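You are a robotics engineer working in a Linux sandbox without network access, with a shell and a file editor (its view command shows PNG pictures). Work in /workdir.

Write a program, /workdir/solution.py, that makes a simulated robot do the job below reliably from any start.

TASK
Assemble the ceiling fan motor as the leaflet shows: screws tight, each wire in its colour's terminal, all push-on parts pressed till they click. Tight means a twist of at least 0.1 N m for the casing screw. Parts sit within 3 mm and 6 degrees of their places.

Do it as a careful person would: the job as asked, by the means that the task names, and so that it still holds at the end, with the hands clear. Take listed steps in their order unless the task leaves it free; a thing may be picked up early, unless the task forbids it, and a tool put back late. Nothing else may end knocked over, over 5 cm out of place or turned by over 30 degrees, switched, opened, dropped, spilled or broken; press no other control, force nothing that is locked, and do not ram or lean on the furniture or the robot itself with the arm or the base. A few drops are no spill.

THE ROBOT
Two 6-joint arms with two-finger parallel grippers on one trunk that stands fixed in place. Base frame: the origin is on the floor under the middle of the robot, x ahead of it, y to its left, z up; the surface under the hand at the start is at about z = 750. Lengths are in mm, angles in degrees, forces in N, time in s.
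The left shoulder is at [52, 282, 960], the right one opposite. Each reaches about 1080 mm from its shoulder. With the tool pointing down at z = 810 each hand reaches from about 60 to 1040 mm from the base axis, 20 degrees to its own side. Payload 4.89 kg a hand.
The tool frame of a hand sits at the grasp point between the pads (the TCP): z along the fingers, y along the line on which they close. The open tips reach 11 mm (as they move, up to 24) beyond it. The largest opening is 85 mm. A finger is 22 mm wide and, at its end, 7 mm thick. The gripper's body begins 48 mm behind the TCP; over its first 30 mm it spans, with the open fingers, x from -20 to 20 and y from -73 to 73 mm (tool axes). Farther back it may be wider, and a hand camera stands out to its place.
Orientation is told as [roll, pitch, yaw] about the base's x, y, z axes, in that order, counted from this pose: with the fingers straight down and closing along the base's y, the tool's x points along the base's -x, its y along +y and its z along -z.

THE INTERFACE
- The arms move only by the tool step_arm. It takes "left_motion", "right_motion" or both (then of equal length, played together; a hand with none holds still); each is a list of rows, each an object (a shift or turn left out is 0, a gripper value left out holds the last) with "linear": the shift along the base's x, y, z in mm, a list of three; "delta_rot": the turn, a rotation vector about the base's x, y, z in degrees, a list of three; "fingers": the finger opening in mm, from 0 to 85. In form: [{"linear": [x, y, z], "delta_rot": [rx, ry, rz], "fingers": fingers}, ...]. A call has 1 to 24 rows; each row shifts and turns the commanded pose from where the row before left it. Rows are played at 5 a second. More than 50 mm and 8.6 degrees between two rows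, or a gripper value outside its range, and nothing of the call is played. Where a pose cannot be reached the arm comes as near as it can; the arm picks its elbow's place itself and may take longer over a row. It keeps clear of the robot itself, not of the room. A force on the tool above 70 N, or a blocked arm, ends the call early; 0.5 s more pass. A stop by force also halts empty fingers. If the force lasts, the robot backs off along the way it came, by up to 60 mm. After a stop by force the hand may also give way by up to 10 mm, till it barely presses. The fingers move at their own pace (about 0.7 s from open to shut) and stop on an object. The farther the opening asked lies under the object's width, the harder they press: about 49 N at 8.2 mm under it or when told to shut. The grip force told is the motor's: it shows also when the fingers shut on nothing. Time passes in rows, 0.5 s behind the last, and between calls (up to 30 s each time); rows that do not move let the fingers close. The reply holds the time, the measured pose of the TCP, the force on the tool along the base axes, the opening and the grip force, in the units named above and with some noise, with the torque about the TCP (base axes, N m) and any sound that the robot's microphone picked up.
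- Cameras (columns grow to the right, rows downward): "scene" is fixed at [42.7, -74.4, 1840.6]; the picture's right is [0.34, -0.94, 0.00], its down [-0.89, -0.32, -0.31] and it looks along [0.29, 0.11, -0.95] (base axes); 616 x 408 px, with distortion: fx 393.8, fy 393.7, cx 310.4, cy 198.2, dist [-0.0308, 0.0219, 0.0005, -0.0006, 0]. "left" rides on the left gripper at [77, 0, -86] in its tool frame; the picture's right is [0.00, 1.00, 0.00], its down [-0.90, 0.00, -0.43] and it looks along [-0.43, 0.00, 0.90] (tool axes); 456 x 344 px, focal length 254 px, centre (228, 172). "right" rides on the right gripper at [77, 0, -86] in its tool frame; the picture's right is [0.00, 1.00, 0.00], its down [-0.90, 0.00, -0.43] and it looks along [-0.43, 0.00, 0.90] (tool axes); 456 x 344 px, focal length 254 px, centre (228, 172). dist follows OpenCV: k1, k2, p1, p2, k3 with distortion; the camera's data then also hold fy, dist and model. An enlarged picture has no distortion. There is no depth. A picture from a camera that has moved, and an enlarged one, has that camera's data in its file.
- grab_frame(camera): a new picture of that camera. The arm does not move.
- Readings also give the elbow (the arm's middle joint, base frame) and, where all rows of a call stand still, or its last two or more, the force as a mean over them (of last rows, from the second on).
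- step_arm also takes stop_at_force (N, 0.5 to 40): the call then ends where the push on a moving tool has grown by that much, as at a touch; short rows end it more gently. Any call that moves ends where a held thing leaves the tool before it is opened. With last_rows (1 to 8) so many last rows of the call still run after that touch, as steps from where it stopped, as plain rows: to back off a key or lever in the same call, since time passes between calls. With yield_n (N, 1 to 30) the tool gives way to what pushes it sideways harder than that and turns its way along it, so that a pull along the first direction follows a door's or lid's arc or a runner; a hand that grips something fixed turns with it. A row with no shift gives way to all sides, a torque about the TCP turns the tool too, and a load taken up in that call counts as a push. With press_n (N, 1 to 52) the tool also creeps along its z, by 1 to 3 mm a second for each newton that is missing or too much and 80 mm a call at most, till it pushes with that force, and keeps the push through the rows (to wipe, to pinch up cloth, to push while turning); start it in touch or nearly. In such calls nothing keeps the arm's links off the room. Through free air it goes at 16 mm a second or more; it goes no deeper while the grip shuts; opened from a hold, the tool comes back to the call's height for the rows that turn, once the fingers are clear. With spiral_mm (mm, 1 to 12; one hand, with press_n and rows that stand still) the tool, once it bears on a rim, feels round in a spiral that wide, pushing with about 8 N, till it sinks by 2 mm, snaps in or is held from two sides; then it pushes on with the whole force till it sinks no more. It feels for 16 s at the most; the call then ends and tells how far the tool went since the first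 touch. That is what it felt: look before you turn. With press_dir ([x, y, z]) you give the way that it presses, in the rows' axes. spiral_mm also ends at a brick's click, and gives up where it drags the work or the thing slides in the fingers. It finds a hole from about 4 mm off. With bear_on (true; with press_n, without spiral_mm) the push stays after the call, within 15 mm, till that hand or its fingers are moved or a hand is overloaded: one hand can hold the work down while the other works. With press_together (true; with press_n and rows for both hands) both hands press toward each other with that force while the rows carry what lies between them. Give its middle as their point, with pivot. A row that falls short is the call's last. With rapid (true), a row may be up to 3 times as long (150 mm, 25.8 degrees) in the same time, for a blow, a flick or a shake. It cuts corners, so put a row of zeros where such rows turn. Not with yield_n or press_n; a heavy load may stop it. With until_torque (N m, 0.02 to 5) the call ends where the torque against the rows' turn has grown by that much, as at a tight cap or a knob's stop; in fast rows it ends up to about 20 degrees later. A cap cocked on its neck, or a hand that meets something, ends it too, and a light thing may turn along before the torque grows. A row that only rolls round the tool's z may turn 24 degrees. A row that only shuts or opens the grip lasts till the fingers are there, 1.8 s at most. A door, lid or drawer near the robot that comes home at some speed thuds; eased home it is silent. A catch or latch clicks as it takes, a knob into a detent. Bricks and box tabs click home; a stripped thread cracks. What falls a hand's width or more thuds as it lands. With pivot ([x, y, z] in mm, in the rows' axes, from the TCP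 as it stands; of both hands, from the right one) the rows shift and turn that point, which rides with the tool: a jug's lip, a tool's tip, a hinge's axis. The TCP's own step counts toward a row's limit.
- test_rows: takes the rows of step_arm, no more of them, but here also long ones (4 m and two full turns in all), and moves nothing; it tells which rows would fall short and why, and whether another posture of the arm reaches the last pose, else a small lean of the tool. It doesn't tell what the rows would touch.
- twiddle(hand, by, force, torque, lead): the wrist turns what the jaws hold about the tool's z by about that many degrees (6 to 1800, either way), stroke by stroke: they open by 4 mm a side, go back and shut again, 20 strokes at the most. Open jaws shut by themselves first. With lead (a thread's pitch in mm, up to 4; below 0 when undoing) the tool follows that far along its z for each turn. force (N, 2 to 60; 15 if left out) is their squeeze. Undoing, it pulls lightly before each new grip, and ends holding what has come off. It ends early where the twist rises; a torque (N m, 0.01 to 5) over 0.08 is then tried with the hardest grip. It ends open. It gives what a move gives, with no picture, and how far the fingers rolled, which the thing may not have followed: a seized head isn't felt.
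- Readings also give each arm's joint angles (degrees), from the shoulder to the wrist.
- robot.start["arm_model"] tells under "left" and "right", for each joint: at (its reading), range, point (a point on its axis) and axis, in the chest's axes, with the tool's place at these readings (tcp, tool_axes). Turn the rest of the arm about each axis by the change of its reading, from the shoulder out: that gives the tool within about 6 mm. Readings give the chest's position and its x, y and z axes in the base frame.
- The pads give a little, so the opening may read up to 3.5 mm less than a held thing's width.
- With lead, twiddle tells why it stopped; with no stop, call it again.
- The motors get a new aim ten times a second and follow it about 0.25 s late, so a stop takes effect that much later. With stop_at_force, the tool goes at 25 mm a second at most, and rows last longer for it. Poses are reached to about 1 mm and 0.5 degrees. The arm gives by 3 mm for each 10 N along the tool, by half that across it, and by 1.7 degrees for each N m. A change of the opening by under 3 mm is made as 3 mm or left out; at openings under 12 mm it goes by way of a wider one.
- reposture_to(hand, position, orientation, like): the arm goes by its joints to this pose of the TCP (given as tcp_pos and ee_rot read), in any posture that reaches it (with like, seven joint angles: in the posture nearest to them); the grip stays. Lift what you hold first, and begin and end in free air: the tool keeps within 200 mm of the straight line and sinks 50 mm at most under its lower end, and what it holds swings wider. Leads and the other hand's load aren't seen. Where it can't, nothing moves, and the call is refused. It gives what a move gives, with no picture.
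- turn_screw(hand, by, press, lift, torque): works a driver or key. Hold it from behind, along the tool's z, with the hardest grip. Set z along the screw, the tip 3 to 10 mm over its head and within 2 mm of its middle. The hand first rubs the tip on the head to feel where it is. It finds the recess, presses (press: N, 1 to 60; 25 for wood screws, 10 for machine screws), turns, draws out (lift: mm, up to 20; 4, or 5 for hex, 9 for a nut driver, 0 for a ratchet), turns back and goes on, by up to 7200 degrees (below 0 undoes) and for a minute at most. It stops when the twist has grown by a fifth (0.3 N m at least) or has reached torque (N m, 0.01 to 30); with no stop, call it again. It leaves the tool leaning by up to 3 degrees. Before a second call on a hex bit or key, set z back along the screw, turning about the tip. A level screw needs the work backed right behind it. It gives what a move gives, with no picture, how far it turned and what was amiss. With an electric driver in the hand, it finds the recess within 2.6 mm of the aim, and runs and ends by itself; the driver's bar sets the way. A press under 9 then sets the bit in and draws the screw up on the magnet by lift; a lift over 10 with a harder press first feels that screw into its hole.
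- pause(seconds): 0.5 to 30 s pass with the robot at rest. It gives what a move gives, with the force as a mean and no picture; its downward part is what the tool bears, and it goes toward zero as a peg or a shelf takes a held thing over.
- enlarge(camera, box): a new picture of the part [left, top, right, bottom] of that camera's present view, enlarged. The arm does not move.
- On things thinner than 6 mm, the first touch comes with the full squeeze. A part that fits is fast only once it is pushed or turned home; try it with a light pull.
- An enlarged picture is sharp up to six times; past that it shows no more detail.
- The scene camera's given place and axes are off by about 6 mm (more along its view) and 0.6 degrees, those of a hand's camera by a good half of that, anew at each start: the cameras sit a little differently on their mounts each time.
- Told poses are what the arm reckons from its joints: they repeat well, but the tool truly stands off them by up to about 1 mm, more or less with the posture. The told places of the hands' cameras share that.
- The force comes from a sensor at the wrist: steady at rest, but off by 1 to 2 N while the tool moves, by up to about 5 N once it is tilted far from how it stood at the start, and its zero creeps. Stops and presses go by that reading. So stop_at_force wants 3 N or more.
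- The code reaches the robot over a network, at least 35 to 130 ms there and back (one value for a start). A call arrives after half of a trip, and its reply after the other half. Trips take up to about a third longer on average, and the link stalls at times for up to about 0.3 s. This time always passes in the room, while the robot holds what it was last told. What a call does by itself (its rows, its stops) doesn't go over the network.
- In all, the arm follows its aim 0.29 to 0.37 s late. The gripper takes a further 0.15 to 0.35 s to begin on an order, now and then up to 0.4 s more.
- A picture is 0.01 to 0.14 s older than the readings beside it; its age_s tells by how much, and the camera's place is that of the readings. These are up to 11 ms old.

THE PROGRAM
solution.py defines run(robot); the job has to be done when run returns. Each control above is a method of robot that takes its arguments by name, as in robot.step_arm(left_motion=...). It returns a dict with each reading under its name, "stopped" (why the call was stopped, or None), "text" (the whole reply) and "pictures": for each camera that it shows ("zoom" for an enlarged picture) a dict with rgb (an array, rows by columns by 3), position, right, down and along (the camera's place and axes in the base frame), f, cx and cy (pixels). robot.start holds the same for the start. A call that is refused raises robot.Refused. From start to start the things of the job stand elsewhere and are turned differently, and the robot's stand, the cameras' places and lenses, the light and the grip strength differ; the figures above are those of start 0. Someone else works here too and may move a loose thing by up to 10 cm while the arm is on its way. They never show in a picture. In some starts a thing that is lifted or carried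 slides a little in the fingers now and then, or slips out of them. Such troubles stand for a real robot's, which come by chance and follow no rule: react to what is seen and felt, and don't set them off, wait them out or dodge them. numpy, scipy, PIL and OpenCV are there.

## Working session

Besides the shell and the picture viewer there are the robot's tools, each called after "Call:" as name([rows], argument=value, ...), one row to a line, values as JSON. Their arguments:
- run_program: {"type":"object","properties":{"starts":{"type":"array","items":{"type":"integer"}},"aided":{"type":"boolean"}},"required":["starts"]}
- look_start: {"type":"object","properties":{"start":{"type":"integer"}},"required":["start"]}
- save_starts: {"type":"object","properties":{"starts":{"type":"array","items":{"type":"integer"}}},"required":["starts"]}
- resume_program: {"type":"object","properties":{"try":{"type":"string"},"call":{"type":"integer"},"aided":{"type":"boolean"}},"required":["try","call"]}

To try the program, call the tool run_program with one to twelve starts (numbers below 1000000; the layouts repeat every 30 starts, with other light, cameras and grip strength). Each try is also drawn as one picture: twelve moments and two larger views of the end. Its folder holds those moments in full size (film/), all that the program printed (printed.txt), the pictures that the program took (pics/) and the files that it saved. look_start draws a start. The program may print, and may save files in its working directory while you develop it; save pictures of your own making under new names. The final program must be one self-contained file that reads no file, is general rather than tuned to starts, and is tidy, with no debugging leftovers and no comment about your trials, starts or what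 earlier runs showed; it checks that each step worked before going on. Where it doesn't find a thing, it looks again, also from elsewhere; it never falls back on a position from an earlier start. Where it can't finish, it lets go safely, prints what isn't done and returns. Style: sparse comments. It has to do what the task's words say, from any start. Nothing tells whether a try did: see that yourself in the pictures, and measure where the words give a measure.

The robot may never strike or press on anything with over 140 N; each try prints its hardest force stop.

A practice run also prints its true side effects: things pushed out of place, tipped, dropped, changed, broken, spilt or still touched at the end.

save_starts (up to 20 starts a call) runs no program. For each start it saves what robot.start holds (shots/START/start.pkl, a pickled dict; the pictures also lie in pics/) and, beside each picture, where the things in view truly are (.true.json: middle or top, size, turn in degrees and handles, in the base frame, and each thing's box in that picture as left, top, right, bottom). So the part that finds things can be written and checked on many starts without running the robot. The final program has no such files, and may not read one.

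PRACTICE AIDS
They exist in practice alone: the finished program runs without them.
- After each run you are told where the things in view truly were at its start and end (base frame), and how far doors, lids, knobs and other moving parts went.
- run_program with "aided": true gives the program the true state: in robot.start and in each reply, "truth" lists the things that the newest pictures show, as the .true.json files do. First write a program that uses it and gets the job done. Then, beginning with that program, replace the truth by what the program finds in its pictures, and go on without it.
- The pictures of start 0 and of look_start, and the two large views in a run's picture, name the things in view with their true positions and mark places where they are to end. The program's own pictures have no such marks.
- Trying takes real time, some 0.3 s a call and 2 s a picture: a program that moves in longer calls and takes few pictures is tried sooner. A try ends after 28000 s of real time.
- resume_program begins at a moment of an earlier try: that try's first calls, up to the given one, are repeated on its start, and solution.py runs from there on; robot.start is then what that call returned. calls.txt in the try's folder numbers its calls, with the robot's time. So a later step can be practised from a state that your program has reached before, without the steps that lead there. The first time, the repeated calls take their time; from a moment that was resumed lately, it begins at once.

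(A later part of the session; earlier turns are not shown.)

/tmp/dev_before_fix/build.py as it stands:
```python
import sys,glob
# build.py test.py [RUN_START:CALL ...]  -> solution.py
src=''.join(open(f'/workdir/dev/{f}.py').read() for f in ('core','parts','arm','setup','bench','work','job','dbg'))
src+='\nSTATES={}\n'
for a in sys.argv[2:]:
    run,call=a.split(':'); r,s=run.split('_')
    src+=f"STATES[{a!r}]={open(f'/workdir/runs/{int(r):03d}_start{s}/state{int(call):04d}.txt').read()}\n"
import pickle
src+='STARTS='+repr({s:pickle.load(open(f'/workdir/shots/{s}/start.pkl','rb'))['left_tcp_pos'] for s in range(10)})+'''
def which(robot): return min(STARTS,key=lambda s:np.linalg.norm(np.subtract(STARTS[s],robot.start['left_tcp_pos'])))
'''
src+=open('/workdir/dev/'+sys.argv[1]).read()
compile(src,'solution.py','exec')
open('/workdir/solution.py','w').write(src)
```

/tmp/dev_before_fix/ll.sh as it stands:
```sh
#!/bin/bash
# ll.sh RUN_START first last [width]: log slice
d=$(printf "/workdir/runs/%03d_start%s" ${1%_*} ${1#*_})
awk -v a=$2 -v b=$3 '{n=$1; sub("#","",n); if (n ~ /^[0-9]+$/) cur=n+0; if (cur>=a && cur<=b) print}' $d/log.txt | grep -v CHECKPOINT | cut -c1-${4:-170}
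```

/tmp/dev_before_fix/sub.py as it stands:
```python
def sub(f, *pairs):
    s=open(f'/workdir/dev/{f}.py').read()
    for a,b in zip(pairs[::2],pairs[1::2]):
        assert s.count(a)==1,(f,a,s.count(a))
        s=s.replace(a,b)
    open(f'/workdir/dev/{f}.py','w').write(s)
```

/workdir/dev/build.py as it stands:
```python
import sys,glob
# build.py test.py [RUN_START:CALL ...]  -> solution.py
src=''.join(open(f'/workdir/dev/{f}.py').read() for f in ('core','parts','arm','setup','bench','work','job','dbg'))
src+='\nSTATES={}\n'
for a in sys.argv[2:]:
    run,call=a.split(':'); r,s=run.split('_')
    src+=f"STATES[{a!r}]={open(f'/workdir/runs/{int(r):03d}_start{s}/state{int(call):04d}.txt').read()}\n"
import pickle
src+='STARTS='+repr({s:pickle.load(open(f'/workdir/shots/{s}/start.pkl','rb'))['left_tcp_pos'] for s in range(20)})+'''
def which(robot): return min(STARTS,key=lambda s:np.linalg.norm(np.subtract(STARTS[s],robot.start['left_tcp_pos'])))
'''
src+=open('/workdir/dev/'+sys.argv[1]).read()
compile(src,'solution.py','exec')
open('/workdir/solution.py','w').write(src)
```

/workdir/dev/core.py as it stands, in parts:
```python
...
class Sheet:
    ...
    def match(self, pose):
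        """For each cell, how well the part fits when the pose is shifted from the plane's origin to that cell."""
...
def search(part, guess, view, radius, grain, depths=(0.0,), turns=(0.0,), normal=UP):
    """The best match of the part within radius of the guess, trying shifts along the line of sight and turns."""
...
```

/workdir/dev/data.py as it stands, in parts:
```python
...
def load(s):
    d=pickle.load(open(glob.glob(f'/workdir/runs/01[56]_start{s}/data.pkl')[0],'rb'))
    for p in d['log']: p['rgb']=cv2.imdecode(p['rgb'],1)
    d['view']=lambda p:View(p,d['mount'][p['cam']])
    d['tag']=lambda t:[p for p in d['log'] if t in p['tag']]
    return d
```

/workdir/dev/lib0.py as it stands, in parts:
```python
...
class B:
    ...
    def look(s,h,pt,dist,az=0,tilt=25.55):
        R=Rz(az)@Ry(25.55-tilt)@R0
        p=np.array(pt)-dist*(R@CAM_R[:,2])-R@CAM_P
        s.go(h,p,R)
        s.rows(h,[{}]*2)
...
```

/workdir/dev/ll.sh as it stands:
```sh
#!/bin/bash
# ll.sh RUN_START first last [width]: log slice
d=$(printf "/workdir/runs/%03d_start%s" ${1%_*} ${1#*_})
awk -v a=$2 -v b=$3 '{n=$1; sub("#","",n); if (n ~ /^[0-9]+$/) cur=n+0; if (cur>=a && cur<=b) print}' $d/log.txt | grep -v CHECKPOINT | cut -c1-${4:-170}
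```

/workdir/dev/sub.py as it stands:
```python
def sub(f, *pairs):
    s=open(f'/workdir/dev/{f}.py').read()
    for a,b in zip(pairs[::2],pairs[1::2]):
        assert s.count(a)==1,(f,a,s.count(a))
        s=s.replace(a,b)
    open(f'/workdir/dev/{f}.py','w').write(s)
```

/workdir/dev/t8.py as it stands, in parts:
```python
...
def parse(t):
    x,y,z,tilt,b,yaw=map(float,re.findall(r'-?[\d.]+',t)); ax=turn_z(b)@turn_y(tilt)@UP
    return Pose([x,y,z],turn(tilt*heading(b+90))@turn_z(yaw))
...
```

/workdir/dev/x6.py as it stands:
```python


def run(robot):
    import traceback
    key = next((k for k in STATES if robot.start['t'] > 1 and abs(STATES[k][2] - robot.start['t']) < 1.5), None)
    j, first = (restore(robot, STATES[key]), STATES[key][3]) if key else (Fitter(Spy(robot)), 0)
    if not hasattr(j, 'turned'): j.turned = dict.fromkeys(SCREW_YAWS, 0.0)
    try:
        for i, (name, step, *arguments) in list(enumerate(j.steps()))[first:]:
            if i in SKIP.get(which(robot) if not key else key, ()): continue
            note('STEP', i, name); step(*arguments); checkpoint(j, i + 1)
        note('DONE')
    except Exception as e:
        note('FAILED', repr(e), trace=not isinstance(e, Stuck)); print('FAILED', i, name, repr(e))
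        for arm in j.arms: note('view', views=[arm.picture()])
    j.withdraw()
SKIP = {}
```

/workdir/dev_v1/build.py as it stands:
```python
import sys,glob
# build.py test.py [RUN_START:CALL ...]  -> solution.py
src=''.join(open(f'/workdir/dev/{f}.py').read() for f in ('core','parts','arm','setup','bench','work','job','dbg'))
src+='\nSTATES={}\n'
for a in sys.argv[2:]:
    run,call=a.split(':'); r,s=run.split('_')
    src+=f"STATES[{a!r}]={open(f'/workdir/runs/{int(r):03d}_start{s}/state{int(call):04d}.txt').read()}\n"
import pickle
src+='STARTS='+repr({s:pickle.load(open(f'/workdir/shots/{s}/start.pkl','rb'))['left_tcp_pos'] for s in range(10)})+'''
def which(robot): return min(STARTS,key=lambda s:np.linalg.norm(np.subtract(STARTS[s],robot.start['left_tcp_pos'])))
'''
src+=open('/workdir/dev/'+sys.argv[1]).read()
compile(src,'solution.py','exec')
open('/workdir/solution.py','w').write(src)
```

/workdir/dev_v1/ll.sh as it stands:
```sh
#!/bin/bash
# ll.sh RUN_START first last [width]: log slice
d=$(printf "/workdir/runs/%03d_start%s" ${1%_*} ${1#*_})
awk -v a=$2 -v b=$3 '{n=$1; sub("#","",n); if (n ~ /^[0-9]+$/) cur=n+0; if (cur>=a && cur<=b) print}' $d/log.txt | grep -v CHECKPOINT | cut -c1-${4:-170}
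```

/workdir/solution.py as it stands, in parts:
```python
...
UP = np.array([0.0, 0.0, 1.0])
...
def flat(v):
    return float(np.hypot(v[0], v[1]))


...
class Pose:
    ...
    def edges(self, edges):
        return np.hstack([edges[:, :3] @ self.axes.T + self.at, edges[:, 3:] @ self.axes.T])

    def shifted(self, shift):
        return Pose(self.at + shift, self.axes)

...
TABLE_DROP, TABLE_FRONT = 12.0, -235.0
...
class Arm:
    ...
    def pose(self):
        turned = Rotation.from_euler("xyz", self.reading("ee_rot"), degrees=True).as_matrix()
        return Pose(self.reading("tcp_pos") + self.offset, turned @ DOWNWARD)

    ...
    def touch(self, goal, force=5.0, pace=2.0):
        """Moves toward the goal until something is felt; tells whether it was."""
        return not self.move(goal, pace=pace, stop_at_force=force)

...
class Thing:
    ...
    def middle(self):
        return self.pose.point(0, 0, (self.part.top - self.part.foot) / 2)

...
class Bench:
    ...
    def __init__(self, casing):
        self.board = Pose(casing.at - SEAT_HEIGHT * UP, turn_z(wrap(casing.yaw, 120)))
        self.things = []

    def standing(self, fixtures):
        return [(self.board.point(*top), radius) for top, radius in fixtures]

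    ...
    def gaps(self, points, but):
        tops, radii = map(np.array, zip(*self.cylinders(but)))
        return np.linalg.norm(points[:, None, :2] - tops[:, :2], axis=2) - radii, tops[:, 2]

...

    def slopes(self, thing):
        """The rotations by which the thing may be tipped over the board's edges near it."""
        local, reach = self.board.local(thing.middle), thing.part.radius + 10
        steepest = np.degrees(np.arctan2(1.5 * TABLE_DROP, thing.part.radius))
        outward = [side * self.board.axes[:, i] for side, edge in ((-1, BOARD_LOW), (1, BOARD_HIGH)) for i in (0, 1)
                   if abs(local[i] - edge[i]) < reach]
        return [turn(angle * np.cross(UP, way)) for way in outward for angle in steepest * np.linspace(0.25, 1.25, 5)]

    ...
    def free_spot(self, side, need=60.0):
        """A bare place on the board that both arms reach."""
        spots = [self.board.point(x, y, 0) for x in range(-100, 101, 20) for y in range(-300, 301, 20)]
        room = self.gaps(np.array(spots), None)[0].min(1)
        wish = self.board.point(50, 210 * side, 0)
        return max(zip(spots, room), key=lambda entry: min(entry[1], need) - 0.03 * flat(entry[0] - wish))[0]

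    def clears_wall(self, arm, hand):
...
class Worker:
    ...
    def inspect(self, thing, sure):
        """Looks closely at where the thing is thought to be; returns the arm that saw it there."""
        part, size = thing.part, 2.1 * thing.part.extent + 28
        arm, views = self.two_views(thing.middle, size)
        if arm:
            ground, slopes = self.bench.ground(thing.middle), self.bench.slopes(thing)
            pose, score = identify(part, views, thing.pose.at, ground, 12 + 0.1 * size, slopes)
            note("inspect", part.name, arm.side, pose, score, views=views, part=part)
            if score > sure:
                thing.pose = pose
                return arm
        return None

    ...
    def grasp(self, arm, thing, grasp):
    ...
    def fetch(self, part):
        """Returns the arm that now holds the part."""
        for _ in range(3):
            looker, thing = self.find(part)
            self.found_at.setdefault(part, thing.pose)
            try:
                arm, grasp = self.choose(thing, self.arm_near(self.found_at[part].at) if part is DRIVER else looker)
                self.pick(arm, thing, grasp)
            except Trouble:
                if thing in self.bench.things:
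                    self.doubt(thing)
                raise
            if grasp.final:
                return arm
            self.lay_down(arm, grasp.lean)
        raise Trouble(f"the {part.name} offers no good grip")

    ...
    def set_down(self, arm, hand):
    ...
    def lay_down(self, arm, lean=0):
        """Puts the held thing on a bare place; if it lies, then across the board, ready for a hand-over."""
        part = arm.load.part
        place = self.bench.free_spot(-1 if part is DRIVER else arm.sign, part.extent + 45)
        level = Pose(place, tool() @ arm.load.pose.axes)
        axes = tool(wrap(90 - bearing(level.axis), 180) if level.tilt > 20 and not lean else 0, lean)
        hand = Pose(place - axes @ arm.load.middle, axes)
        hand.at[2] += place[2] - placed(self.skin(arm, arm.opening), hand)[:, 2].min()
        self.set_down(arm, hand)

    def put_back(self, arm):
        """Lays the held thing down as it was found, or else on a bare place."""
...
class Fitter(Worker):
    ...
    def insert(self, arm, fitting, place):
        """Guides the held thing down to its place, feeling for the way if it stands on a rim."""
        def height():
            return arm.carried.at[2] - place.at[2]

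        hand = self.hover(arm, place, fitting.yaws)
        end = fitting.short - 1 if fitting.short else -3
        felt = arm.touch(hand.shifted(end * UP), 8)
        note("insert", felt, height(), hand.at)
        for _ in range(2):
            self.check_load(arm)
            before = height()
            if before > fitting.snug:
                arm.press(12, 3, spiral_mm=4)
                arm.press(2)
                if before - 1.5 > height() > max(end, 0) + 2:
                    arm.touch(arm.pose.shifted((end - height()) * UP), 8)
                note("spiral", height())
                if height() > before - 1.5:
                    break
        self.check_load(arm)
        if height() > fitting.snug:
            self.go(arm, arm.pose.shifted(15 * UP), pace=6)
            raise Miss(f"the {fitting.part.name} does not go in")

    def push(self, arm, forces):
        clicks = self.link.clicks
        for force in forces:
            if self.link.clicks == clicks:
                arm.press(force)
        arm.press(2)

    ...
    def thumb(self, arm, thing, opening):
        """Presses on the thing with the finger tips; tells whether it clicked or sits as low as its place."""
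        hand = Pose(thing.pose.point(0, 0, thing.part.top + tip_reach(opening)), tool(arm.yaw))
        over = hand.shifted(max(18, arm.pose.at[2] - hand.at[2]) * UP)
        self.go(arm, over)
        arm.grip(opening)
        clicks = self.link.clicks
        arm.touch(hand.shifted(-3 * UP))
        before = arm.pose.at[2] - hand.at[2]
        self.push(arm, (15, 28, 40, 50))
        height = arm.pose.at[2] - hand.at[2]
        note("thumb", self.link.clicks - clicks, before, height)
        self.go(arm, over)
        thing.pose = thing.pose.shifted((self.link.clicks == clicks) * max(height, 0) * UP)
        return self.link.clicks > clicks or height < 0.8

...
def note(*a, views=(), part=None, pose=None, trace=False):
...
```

View /workdir/m.png

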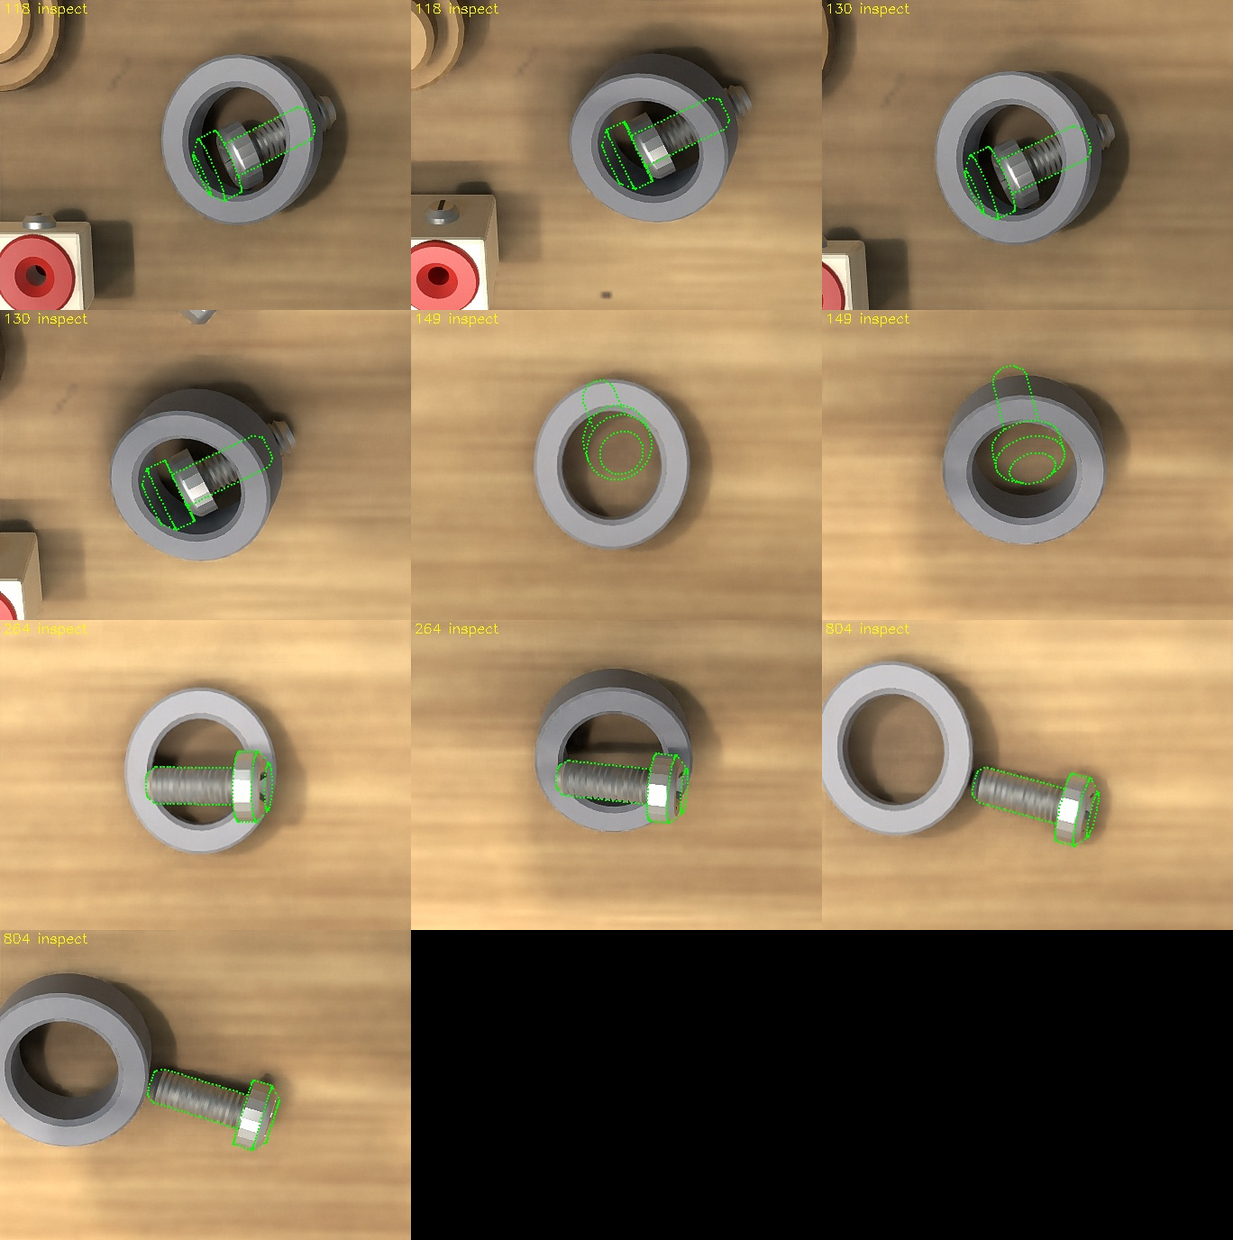

